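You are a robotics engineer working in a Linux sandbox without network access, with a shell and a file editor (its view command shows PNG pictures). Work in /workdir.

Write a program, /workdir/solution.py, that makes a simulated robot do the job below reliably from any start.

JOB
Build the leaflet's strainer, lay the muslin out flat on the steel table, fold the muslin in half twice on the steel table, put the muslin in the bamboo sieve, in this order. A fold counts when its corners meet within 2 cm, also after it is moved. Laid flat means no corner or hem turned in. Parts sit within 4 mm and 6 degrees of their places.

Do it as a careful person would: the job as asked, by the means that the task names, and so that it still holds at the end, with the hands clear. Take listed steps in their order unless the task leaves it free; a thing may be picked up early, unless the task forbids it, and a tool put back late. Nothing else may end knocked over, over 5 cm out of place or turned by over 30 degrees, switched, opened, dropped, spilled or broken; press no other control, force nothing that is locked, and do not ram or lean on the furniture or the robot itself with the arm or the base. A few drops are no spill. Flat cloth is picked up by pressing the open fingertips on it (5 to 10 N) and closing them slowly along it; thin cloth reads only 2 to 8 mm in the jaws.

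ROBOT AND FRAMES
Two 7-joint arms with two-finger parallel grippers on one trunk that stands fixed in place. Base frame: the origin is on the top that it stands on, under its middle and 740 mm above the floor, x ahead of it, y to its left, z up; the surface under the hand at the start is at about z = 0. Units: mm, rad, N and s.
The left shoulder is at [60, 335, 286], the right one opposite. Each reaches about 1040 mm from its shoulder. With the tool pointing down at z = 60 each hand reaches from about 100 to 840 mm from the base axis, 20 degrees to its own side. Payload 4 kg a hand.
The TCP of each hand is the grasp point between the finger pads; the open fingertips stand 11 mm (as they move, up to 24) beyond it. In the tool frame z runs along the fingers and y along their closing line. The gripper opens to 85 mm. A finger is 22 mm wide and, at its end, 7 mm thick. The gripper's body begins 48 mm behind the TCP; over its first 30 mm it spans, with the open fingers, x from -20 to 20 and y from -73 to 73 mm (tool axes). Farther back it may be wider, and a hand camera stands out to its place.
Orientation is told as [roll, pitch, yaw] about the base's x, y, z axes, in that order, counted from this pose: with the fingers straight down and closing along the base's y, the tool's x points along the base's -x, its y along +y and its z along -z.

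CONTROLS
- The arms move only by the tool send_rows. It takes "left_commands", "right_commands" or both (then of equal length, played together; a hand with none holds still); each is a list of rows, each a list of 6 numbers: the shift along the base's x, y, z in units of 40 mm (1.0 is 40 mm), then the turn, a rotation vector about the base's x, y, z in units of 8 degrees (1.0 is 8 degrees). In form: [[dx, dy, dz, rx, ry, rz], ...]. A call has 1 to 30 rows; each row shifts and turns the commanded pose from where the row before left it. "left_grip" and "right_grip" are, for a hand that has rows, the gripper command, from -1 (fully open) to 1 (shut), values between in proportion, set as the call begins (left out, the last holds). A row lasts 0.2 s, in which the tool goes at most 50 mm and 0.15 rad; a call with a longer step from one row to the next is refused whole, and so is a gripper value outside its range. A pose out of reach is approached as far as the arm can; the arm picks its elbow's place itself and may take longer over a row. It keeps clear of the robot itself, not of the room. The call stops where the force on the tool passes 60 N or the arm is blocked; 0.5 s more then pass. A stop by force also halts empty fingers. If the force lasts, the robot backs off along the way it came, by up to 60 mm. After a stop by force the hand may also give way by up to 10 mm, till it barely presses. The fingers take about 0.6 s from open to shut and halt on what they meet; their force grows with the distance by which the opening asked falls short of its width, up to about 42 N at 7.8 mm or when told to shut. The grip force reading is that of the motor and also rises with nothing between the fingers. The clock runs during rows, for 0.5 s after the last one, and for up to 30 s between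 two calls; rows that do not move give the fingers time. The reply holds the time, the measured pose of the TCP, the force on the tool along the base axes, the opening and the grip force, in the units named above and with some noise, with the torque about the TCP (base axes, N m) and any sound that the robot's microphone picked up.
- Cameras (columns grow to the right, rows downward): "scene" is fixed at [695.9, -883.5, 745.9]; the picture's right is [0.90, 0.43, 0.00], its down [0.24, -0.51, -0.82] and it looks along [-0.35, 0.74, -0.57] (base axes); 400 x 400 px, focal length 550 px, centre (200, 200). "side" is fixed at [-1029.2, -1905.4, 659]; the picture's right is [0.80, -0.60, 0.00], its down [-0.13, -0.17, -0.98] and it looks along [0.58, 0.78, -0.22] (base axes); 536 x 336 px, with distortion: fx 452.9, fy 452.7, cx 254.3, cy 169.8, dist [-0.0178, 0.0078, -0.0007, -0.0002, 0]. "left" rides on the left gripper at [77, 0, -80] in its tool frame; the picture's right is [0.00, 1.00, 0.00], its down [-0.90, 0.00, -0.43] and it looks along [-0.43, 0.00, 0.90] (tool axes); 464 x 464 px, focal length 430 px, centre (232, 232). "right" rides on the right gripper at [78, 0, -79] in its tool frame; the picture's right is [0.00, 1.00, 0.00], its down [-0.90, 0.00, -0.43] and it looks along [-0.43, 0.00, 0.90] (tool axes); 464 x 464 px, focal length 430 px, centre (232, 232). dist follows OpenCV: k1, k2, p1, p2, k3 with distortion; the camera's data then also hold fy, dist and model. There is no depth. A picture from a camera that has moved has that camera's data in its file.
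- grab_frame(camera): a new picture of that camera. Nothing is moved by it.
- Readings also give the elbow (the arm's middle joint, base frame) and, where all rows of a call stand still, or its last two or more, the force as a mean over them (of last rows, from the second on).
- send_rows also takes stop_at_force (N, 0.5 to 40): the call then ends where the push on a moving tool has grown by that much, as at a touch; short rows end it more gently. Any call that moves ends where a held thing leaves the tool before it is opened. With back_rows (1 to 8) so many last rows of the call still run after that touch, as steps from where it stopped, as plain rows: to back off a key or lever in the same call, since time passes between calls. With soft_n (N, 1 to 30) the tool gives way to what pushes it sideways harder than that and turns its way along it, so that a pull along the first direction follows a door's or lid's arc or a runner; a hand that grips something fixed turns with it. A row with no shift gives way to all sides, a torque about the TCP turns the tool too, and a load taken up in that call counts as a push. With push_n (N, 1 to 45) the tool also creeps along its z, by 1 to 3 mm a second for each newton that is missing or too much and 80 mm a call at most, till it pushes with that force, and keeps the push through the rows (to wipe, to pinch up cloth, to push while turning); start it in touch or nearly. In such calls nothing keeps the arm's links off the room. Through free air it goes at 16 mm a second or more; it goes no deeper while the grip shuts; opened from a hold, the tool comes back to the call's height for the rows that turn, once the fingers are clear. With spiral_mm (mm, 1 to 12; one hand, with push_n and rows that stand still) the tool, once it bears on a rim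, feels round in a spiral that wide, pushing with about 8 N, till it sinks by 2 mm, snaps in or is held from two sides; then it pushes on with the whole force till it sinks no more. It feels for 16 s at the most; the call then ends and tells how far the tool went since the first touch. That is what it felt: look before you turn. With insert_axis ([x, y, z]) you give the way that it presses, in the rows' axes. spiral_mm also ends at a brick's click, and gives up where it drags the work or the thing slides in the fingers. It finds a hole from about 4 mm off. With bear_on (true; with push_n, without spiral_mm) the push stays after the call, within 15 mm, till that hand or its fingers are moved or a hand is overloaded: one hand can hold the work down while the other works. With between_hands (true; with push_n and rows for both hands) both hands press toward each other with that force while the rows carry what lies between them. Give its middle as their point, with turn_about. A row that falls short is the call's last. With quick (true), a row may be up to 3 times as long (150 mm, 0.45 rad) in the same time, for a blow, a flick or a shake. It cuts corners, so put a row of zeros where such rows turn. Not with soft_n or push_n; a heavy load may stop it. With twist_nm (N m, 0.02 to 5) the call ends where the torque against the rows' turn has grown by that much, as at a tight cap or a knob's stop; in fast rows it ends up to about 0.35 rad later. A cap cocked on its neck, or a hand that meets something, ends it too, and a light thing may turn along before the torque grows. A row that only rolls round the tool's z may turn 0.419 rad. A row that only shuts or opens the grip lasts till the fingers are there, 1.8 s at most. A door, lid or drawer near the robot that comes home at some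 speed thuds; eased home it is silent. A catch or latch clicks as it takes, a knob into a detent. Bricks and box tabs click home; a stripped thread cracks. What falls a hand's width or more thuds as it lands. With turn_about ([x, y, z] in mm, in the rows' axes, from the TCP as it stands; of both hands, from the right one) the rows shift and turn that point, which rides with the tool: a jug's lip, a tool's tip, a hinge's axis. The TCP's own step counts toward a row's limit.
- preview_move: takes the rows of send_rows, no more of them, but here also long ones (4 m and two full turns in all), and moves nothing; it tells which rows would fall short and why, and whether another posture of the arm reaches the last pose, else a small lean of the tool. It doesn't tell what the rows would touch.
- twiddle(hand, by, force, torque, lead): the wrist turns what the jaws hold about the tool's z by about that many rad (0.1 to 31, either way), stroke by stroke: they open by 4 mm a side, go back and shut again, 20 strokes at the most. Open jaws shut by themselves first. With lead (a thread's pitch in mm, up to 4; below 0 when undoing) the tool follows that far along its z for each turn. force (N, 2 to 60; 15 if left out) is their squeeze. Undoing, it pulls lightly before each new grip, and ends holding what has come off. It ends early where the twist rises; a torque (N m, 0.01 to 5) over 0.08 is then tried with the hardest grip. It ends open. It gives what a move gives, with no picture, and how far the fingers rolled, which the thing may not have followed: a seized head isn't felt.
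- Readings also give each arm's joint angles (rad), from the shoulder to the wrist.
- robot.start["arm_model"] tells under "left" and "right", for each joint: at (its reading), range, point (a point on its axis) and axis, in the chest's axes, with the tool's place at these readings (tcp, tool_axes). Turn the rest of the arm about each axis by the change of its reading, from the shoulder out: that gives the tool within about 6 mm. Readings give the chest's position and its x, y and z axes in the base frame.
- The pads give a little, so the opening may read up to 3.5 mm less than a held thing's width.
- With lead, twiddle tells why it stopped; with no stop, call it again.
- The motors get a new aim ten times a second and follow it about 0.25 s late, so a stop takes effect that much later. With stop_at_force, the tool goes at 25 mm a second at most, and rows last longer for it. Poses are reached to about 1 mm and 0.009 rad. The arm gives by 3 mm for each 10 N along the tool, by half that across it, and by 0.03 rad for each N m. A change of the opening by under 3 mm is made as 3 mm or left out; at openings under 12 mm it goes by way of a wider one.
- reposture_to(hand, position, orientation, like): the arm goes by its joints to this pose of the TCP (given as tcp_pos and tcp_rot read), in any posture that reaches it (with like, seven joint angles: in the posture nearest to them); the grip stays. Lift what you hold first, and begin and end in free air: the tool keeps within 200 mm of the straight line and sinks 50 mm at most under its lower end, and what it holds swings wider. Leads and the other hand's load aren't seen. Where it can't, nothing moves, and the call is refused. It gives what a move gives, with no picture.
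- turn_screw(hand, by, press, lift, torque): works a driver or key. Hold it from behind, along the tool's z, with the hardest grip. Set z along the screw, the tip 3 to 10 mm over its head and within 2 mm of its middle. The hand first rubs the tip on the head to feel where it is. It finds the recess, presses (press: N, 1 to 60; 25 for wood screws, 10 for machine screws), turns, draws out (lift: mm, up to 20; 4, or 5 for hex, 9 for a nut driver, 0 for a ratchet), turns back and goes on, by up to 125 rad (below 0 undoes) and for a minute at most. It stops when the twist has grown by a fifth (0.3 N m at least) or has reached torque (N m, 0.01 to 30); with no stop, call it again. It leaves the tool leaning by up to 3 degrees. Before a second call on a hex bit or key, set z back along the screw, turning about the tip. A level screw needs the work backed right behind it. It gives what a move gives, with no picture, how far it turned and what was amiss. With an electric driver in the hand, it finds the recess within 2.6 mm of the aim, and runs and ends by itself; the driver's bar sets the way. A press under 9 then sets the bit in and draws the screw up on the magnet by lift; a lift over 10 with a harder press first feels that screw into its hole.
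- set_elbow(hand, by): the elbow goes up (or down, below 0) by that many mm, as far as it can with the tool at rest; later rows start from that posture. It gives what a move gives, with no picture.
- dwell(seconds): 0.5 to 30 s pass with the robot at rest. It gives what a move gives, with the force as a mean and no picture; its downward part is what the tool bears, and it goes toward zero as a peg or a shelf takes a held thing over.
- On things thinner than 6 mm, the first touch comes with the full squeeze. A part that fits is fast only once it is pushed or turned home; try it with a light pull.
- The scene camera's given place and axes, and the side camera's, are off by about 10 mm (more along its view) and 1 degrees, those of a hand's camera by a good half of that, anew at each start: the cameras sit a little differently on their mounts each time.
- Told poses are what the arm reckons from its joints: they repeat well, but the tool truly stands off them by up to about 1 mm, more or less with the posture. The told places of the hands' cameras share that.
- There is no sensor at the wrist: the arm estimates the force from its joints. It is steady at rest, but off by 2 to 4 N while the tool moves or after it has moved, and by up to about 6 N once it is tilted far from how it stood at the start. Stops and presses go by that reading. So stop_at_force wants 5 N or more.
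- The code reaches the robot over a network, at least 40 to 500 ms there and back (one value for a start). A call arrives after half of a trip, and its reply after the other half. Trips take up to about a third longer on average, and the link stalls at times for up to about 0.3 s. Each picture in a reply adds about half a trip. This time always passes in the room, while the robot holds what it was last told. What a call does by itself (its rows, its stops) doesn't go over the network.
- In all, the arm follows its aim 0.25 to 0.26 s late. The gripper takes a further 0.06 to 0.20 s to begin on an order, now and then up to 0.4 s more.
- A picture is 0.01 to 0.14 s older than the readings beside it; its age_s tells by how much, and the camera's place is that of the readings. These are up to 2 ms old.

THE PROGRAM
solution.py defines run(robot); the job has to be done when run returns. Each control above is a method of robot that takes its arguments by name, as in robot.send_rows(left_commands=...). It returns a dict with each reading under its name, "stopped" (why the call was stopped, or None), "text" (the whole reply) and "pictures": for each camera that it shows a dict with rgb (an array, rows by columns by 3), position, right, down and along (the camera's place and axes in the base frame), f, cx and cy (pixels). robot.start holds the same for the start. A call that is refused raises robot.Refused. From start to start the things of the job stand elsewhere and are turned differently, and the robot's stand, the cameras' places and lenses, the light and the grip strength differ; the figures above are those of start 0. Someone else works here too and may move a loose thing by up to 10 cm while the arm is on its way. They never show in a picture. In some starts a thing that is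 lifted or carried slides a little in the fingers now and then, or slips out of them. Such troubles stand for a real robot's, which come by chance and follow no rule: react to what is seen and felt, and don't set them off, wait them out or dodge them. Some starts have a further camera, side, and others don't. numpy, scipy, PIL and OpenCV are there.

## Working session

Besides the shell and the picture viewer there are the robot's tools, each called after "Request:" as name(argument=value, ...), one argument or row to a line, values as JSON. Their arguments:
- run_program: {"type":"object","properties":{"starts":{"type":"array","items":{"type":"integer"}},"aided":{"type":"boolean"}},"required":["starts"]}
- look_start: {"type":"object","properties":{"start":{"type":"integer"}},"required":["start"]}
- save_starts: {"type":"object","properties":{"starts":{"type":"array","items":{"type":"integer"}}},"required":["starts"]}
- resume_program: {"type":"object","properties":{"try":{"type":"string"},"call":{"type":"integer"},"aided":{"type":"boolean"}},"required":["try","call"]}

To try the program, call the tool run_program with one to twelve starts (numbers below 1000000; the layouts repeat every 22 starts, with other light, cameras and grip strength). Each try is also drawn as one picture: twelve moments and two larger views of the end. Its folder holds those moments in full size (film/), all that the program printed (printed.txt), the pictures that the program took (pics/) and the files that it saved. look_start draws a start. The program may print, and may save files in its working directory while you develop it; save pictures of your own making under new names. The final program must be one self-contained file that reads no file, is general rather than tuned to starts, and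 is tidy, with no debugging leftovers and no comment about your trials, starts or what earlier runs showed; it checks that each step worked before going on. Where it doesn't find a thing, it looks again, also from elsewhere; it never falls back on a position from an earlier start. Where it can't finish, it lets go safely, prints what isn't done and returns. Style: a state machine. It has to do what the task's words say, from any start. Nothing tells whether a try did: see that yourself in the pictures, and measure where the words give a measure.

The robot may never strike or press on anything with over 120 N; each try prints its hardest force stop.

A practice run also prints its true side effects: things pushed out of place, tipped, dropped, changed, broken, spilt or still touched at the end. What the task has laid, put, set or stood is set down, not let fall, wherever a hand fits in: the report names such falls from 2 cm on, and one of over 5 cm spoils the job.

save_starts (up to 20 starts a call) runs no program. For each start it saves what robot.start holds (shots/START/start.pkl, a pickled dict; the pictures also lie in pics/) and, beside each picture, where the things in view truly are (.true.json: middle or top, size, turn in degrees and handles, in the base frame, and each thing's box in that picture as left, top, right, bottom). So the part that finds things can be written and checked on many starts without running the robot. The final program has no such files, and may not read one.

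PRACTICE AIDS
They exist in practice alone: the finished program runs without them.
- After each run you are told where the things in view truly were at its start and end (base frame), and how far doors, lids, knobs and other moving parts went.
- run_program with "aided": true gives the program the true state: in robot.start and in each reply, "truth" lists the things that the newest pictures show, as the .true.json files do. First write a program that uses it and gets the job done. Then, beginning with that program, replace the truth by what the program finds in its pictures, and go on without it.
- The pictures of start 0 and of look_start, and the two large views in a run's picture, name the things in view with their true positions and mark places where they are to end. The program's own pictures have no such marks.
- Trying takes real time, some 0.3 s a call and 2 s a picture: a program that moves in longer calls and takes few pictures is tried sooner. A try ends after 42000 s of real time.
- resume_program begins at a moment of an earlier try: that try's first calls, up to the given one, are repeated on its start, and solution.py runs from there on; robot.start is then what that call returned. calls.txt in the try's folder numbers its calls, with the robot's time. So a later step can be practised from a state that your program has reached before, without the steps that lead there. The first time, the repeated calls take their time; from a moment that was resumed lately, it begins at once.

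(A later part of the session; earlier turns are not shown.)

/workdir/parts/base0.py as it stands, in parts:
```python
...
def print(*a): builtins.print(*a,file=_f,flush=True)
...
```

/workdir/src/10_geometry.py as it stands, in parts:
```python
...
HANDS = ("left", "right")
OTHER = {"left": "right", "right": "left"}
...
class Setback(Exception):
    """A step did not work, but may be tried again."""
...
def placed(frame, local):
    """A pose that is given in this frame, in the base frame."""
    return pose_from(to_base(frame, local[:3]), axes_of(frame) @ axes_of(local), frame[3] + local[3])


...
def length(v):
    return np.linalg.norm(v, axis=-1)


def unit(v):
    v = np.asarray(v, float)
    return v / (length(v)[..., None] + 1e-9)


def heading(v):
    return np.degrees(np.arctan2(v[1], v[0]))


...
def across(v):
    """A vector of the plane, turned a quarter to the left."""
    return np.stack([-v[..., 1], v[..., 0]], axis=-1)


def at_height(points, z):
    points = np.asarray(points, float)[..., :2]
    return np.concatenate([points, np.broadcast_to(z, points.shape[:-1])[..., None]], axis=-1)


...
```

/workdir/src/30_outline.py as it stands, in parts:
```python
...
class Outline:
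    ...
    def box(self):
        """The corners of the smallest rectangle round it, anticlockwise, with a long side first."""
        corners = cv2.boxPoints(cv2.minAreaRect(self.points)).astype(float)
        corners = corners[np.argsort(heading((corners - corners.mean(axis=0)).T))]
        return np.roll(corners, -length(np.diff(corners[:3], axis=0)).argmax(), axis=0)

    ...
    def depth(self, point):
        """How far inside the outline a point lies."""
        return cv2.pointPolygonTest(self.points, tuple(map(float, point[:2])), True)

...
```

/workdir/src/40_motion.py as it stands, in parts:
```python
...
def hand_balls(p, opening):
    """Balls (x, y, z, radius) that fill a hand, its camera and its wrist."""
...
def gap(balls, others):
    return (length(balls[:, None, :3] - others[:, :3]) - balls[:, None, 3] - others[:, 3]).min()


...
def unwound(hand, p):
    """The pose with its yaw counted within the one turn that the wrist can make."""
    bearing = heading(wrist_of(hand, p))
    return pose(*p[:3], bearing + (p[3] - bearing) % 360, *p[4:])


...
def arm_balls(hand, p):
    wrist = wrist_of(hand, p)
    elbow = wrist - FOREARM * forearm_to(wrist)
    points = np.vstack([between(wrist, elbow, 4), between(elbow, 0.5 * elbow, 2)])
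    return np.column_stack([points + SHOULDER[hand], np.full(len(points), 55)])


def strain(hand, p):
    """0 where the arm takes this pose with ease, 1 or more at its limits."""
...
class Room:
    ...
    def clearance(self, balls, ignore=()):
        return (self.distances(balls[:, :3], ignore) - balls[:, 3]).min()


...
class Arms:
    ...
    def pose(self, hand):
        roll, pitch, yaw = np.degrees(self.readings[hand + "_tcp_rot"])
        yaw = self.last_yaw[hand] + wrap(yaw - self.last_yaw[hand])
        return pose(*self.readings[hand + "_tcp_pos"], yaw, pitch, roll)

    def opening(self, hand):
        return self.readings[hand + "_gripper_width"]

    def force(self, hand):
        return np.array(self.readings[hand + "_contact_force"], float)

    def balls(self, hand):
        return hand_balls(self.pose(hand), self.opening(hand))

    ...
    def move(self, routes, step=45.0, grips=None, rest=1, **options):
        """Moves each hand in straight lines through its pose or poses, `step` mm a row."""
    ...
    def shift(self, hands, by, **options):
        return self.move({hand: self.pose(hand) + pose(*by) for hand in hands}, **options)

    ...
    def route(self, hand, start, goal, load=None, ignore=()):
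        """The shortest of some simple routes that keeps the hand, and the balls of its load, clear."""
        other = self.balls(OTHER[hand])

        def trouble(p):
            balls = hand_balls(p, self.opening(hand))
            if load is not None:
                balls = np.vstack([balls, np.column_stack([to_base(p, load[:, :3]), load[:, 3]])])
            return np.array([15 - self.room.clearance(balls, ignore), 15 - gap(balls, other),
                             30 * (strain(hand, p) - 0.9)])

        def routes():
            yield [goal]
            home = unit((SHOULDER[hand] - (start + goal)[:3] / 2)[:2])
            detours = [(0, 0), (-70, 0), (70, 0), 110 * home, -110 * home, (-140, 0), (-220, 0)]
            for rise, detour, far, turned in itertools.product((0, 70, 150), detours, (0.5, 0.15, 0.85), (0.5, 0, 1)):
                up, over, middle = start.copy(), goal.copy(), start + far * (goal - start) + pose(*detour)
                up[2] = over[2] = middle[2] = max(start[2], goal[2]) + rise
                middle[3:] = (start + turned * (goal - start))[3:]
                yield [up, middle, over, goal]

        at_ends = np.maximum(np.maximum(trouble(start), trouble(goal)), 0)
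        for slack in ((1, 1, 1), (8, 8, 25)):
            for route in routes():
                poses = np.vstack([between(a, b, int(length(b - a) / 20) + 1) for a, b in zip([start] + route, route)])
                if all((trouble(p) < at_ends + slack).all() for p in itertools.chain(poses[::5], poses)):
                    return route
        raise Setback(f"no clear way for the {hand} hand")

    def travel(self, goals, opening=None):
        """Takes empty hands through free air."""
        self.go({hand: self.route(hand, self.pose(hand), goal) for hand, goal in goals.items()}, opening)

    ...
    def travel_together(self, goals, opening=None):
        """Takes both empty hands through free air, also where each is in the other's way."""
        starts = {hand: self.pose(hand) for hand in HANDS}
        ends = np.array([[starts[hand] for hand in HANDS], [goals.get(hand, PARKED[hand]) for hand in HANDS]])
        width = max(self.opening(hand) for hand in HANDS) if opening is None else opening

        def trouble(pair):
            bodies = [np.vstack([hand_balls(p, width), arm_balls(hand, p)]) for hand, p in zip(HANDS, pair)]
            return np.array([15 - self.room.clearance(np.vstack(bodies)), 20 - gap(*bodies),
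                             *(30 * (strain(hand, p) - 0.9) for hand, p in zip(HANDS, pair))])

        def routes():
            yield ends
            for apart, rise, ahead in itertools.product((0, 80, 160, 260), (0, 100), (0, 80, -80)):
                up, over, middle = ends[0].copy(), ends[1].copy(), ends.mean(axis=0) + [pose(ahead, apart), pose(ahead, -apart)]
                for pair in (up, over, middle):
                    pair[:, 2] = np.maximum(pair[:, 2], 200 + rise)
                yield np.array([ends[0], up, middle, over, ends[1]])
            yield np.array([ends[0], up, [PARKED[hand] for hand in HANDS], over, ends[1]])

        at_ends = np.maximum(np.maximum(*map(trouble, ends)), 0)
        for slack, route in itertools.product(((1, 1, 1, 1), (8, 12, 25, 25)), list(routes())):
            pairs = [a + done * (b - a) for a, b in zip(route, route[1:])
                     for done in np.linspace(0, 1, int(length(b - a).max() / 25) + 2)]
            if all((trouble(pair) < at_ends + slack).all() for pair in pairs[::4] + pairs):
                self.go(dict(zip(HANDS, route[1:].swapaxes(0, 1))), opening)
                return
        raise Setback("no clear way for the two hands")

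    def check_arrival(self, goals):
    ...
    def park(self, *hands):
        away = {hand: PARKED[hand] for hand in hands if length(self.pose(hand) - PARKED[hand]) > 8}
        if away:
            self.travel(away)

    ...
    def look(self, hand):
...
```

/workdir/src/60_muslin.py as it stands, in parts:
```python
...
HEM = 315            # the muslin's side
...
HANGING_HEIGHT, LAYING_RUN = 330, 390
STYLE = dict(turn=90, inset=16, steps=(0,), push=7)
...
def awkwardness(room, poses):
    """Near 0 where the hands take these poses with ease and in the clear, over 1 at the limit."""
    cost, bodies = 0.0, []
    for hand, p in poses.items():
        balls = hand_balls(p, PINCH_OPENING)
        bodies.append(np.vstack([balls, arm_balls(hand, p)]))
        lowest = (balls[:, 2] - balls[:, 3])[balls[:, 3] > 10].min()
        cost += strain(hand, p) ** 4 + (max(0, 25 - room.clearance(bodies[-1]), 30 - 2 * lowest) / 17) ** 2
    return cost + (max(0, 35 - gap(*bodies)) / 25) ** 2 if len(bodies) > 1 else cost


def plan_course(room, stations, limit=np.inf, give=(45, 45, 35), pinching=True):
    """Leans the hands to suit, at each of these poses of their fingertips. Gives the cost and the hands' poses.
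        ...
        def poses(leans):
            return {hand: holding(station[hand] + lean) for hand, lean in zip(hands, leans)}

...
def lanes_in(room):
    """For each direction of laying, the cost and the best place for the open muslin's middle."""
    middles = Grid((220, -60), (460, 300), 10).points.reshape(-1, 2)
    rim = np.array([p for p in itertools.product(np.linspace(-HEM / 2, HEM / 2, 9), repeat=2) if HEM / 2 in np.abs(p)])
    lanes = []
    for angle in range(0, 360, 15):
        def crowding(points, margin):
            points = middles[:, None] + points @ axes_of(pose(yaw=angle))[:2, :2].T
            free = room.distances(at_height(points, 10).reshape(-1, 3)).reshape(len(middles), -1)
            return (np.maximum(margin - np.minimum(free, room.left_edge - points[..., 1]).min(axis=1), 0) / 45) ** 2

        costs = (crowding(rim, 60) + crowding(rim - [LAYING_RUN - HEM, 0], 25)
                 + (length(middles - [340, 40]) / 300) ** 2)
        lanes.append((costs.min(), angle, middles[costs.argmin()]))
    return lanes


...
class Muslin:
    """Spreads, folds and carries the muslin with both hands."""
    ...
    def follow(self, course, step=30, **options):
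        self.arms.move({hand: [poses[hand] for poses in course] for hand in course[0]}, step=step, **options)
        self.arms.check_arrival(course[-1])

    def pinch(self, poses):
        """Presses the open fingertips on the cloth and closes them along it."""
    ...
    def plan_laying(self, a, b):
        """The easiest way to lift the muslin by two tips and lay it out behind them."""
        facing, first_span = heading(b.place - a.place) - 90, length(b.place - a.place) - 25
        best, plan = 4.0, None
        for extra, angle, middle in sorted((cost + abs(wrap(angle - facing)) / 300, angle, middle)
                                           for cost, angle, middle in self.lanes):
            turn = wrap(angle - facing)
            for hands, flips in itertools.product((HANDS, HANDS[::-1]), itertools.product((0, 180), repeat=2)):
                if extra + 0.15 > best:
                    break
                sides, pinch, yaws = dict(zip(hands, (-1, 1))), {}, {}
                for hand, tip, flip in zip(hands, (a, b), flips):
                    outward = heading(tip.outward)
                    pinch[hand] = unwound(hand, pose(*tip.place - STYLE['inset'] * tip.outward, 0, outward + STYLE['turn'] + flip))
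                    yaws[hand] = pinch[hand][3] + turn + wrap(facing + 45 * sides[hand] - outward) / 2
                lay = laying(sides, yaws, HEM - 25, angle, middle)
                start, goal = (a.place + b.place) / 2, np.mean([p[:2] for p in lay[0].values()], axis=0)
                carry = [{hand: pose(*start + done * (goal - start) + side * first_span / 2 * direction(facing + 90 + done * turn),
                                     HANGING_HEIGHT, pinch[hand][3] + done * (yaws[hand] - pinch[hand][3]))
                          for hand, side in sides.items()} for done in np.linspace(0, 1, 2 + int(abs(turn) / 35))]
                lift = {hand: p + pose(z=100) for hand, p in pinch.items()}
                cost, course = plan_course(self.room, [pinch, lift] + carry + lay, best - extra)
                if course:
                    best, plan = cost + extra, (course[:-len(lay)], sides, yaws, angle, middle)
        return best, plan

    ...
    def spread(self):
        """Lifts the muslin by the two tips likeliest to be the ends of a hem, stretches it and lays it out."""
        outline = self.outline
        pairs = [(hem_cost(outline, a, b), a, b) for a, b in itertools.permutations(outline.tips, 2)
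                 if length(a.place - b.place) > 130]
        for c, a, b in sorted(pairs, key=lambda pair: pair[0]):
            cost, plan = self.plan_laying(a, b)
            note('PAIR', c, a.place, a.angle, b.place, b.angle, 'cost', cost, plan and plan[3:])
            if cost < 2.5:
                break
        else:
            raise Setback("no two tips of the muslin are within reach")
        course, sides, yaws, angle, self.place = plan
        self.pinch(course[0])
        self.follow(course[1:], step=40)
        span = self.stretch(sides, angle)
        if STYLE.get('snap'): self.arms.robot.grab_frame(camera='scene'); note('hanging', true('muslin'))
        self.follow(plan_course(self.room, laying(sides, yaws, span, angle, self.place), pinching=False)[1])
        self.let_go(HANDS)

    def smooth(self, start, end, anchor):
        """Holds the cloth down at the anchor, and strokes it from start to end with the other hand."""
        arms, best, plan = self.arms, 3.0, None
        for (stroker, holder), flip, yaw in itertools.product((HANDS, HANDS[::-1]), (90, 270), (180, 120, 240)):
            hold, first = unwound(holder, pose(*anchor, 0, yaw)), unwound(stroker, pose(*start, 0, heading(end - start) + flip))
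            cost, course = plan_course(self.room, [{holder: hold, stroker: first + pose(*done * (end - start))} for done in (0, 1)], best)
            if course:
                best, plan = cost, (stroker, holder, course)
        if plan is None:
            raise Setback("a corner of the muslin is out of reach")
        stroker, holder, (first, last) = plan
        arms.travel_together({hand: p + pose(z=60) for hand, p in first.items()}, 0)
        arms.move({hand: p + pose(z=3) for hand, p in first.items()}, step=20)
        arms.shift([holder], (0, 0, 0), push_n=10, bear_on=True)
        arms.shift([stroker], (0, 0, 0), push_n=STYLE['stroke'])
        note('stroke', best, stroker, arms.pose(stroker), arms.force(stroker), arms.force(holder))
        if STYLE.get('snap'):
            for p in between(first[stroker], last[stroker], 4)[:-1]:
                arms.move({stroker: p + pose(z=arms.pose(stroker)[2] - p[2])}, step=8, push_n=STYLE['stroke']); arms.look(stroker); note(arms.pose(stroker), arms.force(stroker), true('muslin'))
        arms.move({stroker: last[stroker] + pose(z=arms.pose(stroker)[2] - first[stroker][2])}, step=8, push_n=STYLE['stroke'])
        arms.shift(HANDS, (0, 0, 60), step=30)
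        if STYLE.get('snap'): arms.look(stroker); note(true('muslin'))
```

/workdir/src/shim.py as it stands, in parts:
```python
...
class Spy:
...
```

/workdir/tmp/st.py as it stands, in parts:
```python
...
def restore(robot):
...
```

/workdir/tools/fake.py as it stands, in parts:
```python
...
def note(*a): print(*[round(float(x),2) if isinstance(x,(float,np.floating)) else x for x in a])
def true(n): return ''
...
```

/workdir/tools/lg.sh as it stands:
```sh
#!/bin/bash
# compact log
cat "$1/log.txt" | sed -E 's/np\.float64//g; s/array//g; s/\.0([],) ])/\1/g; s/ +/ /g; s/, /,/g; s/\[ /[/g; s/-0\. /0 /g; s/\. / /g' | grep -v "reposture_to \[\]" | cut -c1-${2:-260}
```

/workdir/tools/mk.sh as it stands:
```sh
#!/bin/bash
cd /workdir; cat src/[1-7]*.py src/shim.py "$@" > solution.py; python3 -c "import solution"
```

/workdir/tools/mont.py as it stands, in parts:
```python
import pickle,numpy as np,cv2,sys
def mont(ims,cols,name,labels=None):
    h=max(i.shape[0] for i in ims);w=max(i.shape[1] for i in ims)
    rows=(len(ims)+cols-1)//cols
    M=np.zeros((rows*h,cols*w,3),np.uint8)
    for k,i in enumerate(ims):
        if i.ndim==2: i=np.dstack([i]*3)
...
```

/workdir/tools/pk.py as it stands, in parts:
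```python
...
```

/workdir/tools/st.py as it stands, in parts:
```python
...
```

```bash
cd /workdir && python3 - <<'E'
p='src/60_muslin.py'; s=open(p).read()
s=s.replace('''        cost += strain(hand, p) ** 4 + (max(0, 25 - room.clearance(bodies[-1]), 30 - 2 * lowest) / 17) ** 2
    return cost + (max(0, 35 - gap(*bodies)) / 25) ** 2 if len(bodies) > 1 else cost
''','''        cost += strain(hand, p) ** 4 + (max(0, 32 - room.clearance(bodies[-1]), 20 - lowest) / 12) ** 2
    if len(poses) > 1:
        crossed = (poses["right"] - poses["left"])[1]
        cost += (max(0, 35 - gap(*bodies)) / 18) ** 2 + (max(0, crossed) / 200) ** 2
    return cost
''')
s=s.replace('''        def crowding(points, margin):''','''        def crowding(points, z, margin):''').replace("at_height(points, 10).reshape","at_height(points, z).reshape")
s=s.replace("crowding(rim, 60) + crowding(rim - [LAYING_RUN - HEM, 0], 25)","crowding(rim, 10, 50) + crowding(rim, 160, 110) + crowding(rim - [LAYING_RUN - HEM, 0], 10, 25)")
s=s.replace("best, plan = 4.0, None","best, plan = min(self.lanes)[0] + 2, None").replace("best, plan = self.arms, 3.0, None","best, plan = self.arms, 1.5, None")
s=s.replace("cost, course = plan_course(self.room, [pinch, lift] + carry + lay, best - extra)","cost, course = plan_course(self.room, [pinch, lift] + carry + lay, min(1.5, best - extra))").replace("if cost < 2.5:","if plan:")
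old=s[s.index("        arms.shift([holder], (0, 0, 0), push_n=10"):]
new='''        arms.shift(HANDS, (0, 0, 0), push_n=7)
        note('stroke', best, stroker, arms.pose(stroker), arms.force(stroker), arms.force(holder))
        raised = pose(z=arms.pose(stroker)[2] - first[stroker][2] + STYLE['stroke'])
        arms.move({stroker: [first[stroker] + raised, last[stroker] + raised]}, step=8)
        note(arms.pose(stroker), arms.force(stroker))
        arms.shift(HANDS, (0, 0, 60), step=30)
        if STYLE.get('snap'): arms.look(stroker); note(true('muslin'))

    def plan_fold(self, k):
        """The easiest way to bring side k of the outline's box over to the opposite side."""
        F = STYLE['fold']
        a, b, far_b, far_a = np.roll(self.outline.box, -k, axis=0)
        way, width = unit(far_a - a), length(far_a - a)
        best, plan = 1.5, None
        for hands, flips in itertools.product((HANDS, HANDS[::-1]), itertools.product((0, 180), repeat=2)):
            stations = [{} for _ in range(9)]
            for hand, corner, side, flip in zip(hands, (a, b), (1, -1), flips):
                frame = pose(*corner - side * F['side'] * across(way), 0, heading(way))
                grip = pose(yaw=90 - side * F['turn'] + flip)
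                frame[3] += unwound(hand, placed(frame, grip))[3] - placed(frame, grip)[3]
                run = width - F['inset'] - F['short']
                for station, done, rise in zip(stations, (0, 0.04, 0.25, 0.45, 0.6, 0.8, 0.93, 1, 1 + F['sweep'] / run), (0, 0.1, 0.3, 0.4, 0.38, 0.24, 0.12, 0, 0)):
                    tilted = pose(F['inset'] + done * run, 0, rise * run + min(done, 1) * F['z'], 0, F['tilt'] * np.clip(2 * done - 0.8, 0, 1))
                    station[hand] = placed(placed(frame, tilted), grip)
            cost, course = plan_course(self.room, stations, best, give=(25, 35, 35))
            if course:
                best, plan = cost, course
        return best, k, plan

    def fold(self, sides):
        cost, k, course = min(self.plan_fold(k) for k in sides)
        note('FOLD', cost, k, self.outline.box[k], STYLE['fold'], course and course[-2])
        if course is None:
            raise Setback("the muslin's corners are out of reach")
        self.pinch(course[0])
        self.follow(course[1:-1], step=18)
        if STYLE.get('snap'): [self.arms.look(h) for h in HANDS]; note('down', true('muslin'))
        self.arms.grip(HANDS, STYLE['fold']['open'])
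        if STYLE.get('snap'): [self.arms.look(h) for h in HANDS]; note('open', true('muslin'))
        self.follow(course[-1:], step=8)
        self.arms.shift(HANDS, (0, 0, 60), step=20)
        if STYLE.get('snap'): [self.arms.look(h) for h in HANDS]; note('up', true('muslin'))
'''
s=s.replace(old,new)
open(p,'w').write(s)
p='src/40_motion.py'; s=open(p).read()
s=s.replace('''        raise Setback("no clear way for the two hands")
''','''        ahead = max(HANDS, key=lambda hand: goals[hand][0])
        for hand in sorted(HANDS, key=lambda hand: starts[hand][0]):
            self.park(hand)
        for hand in (ahead, OTHER[ahead]):
            self.travel({hand: goals[hand]}, opening)
''')
s=s.replace('''        other = self.balls(OTHER[hand])

''','''        other = np.vstack([self.balls(OTHER[hand]), arm_balls(OTHER[hand], self.pose(OTHER[hand]))])

''')
s=s.replace('''            balls = hand_balls(p, self.opening(hand))
            if load''','''            balls = np.vstack([hand_balls(p, self.opening(hand)), arm_balls(hand, p)])
            if load''')
open(p,'w').write(s)
E
cat > tmp/r.py <<'E'
def run(robot):
  try:
    room,arms,S=restore(Spy(robot)); STYLE['snap']=1
    M=Muslin(arms,room)
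    o=M.look(); STYLE['stroke']=2.5
    c=min(o.box,key=o.depth); m=-o.depth(c); u=unit(c-o.box.mean(0)); note('depths',[round(o.depth(c)) for c in o.box])
    M.smooth(c-(2*m+40)*u,c+15*u,c-270*u)
    h='left'; k=np.array(true('muslin')[0][0][1]); p=arms.pose(h); p[:2]=k[:2]-u*15; arms.move({h:p}); p[2]=29; arms.move({h:p}); p[:2]+=u*15; arms.move({h:p},step=5)
    arms.shift([h],(0,0,0),push_n=10,rest=15); arms.look(h); note('patting',true('muslin')); arms.shift([h],(0,0,50)); arms.look(h); note('patted',true('muslin'))
    arms.robot.dwell(seconds=15); arms.look(h); note('later',true('muslin'))
    o=M.look(); note('depths',[round(o.depth(c)) for c in o.box])
    STYLE['fold']=dict(turn=0,side=16,inset=10,short=18,z=6,tilt=25,sweep=35,open=24)
    M.fold(range(4)); M.look()
    STYLE['fold'].update(z=10,inset=14)
    M.fold((1,3)); M.look()
  except Exception as e: note(traceback.format_exc()); print('EXC',e)
E
tools/mk.sh tmp/st.py tmp/r.py
```

```text
(no output)
```

Request:
resume_program(
  try="013_start14",
  call=146,
  aided=true,
)

```text
start 14: the program ran to its end; ended at 409 s after 42 calls; force stops 0; side effects: none; picture: runs/016_start14/film.png
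truly, at the start (base frame, mm): sieve batten middle [436.0, 286.0, 13.0], turned -112.0 degrees; sieve batten middle [594.0, 298.0, 13.0], turned 58.0 degrees; bamboo sieve middle [229.0, 214.0, 21.0], turned -89.0 degrees; muslin middle [296.0, -33.0, 15.0], its own corners [[411.0, -34.0, 1.0], [353.0, 38.0, 2.0], [229.0, -60.0, 5.0], [232.0, -128.0, 1.0]], 23% lying open; steel table top [320.0, -4.0, 0.0], turned 90.0 degrees; bamboo sieve top [229.0, 214.0, 4.0], turned 91.0 degrees; strainer leaflet middle [590.0, -178.0, 133.0], turned -91.0 degrees; blue syrup pan middle [340.0, -320.0, 38.0], turned 0.0 degrees; light switch rocker middle [735.0, 200.0, 453.0], turned to 7.0 degrees (shut -7.0, open 7.0)
truly, at the end (base frame, mm): sieve batten middle [340.0, -375.0, 79.0], turned -180.0 degrees; sieve batten middle [341.0, -265.0, 79.0], turned 0.0 degrees; bamboo sieve middle [339.0, -319.0, 104.0], turned -90.0 degrees; muslin middle [357.0, 46.0, 2.0], its own corners [[298.0, -117.0, 4.0], [513.0, 107.0, 4.0], [517.0, 108.0, 16.0], [305.0, -113.0, 12.0]], 50% lying open; steel table top [320.0, -4.0, 0.0], turned 90.0 degrees; bamboo sieve top [339.0, -319.0, 87.0], turned -180.0 degrees; light switch rocker middle [735.0, 200.0, 453.0], turned to 7.0 degrees (shut -7.0, open 7.0); strainer leaflet middle [590.0, -178.0, 133.0], turned -91.0 degrees
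truly, parts that move: light switch rocker turns from -7 (shut) to 7 (open) degrees: 7 at the start, 7 to 7 on the way, 7 at the end
EXC the muslin's corners are out of reach
```

```bash
cd /workdir; for d in runs/016_*; do tools/lg.sh $d; done; python3 tools/pk.py 8 0.5 runs/016_*/p*.pkl
```

```text
[3 t328 r6] LOOK 2 92480 [317 310.4] [288.3 104.5] [([[294,-120,13],[476,104,20],[281,323,1],[80,96,1]],20,0.94)]
[3 t328 r6] depths [-25,-5,-20,-1]
[6 t338 r18] stroke 0.01 left [415.4 101.4 24.7 270 -0.2 -0.1] [-2.3 0.5 5.3] [1.3 -0.9 2.9]
[7 t341 r32] [520.2 105.3 27.1 269.8 -6.9 0.1] [-0.4 0.2 -0.5]
[9 t343 r35] [([[295,-121,12],[499,104,17],[283,323,1],[79,96,1]],17,0.96)]
[14 t350 r52] patting [([[305,-122,10],[520,103,8],[297,324,1],[88,97,2]],10,0.97)]
[16 t352 r54] patted [([[305,-122,10],[512,104,17],[297,324,1],[88,97,2]],17,0.97)]
[17 t367 r66] ! dwell []
[18 t367 r66] later [([[305,-122,10],[512,104,17],[297,324,1],[88,97,2]],17,0.97)]
[21 t371 r69] LOOK 2 96059 [315.9 315.7] [301.9 103.6] [([[305,-122,10],[512,104,17],[297,324,1],[88,97,2]],17,0.97)]
[21 t371 r69] depths [-13,-1,-10,-3]
[21 t371 r72] FOLD 1.03 3 [295.8 325.7] {'turn': 0,'side': 16,'inset': 10,'short': 18,'z': 6,'tilt': 25,'sweep': 35,'open': 24} {'left': ([500.9,108 ,31.7,59.8,7 ,4 ]),'right': ([309.2,-102 ,32.3,225.8,-7 ,-25 ])}
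[24 t384 r83] pressed [(([295.2,310.1,25.8,45.6,13.9,-0.3]),([0.9,2.4,6.2])),(([97 ,107.8,26.1,225.9,-13.9,0 ]),([1.3,-2.5,5 ]))]
[26 t386 r91] pinched [1.6,1.6]
[28 t386 r92] held [([[292,-112,10],[498,113,17],[300,317,13],[87,97,19]],23,0.94)]
[31 t392 r117] down [([[298,-117,3],[511,108,7],[505,119,7],[294,-105,12]],19,0.47)]
[34 t394 r122] open [([[298,-117,5],[513,106,5],[504,115,19],[304,-112,13]],19,0.49)]
[38 t397 r131] up [([[298,-117,4],[513,107,4],[517,108,16],[305,-113,12]],16,0.5)]
[42 t408 r139] LOOK 2 48255 [320.3 157.3] [356.6 45.9] [([[298,-117,4],[513,107,4],[517,108,16],[305,-113,12]],16,0.5)]
[42 t408 r140] FOLD 1.5 1 [524.1 103.4] {'turn': 0,'side': 16,'inset': 14,'short': 18,'z': 10,'tilt': 25,'sweep': 35,'open': 24} None
[42 t408 r140] Traceback (most recent call last): File "solution.py",line 1347,in run M.fold((1,3)); M.look() ~~~~~~^^^^^^^ File "solution.py",line 1286,in fold raise Setback("the muslin's corners are out of reach")<run_path>.Setback: the muslin's corners are 
```

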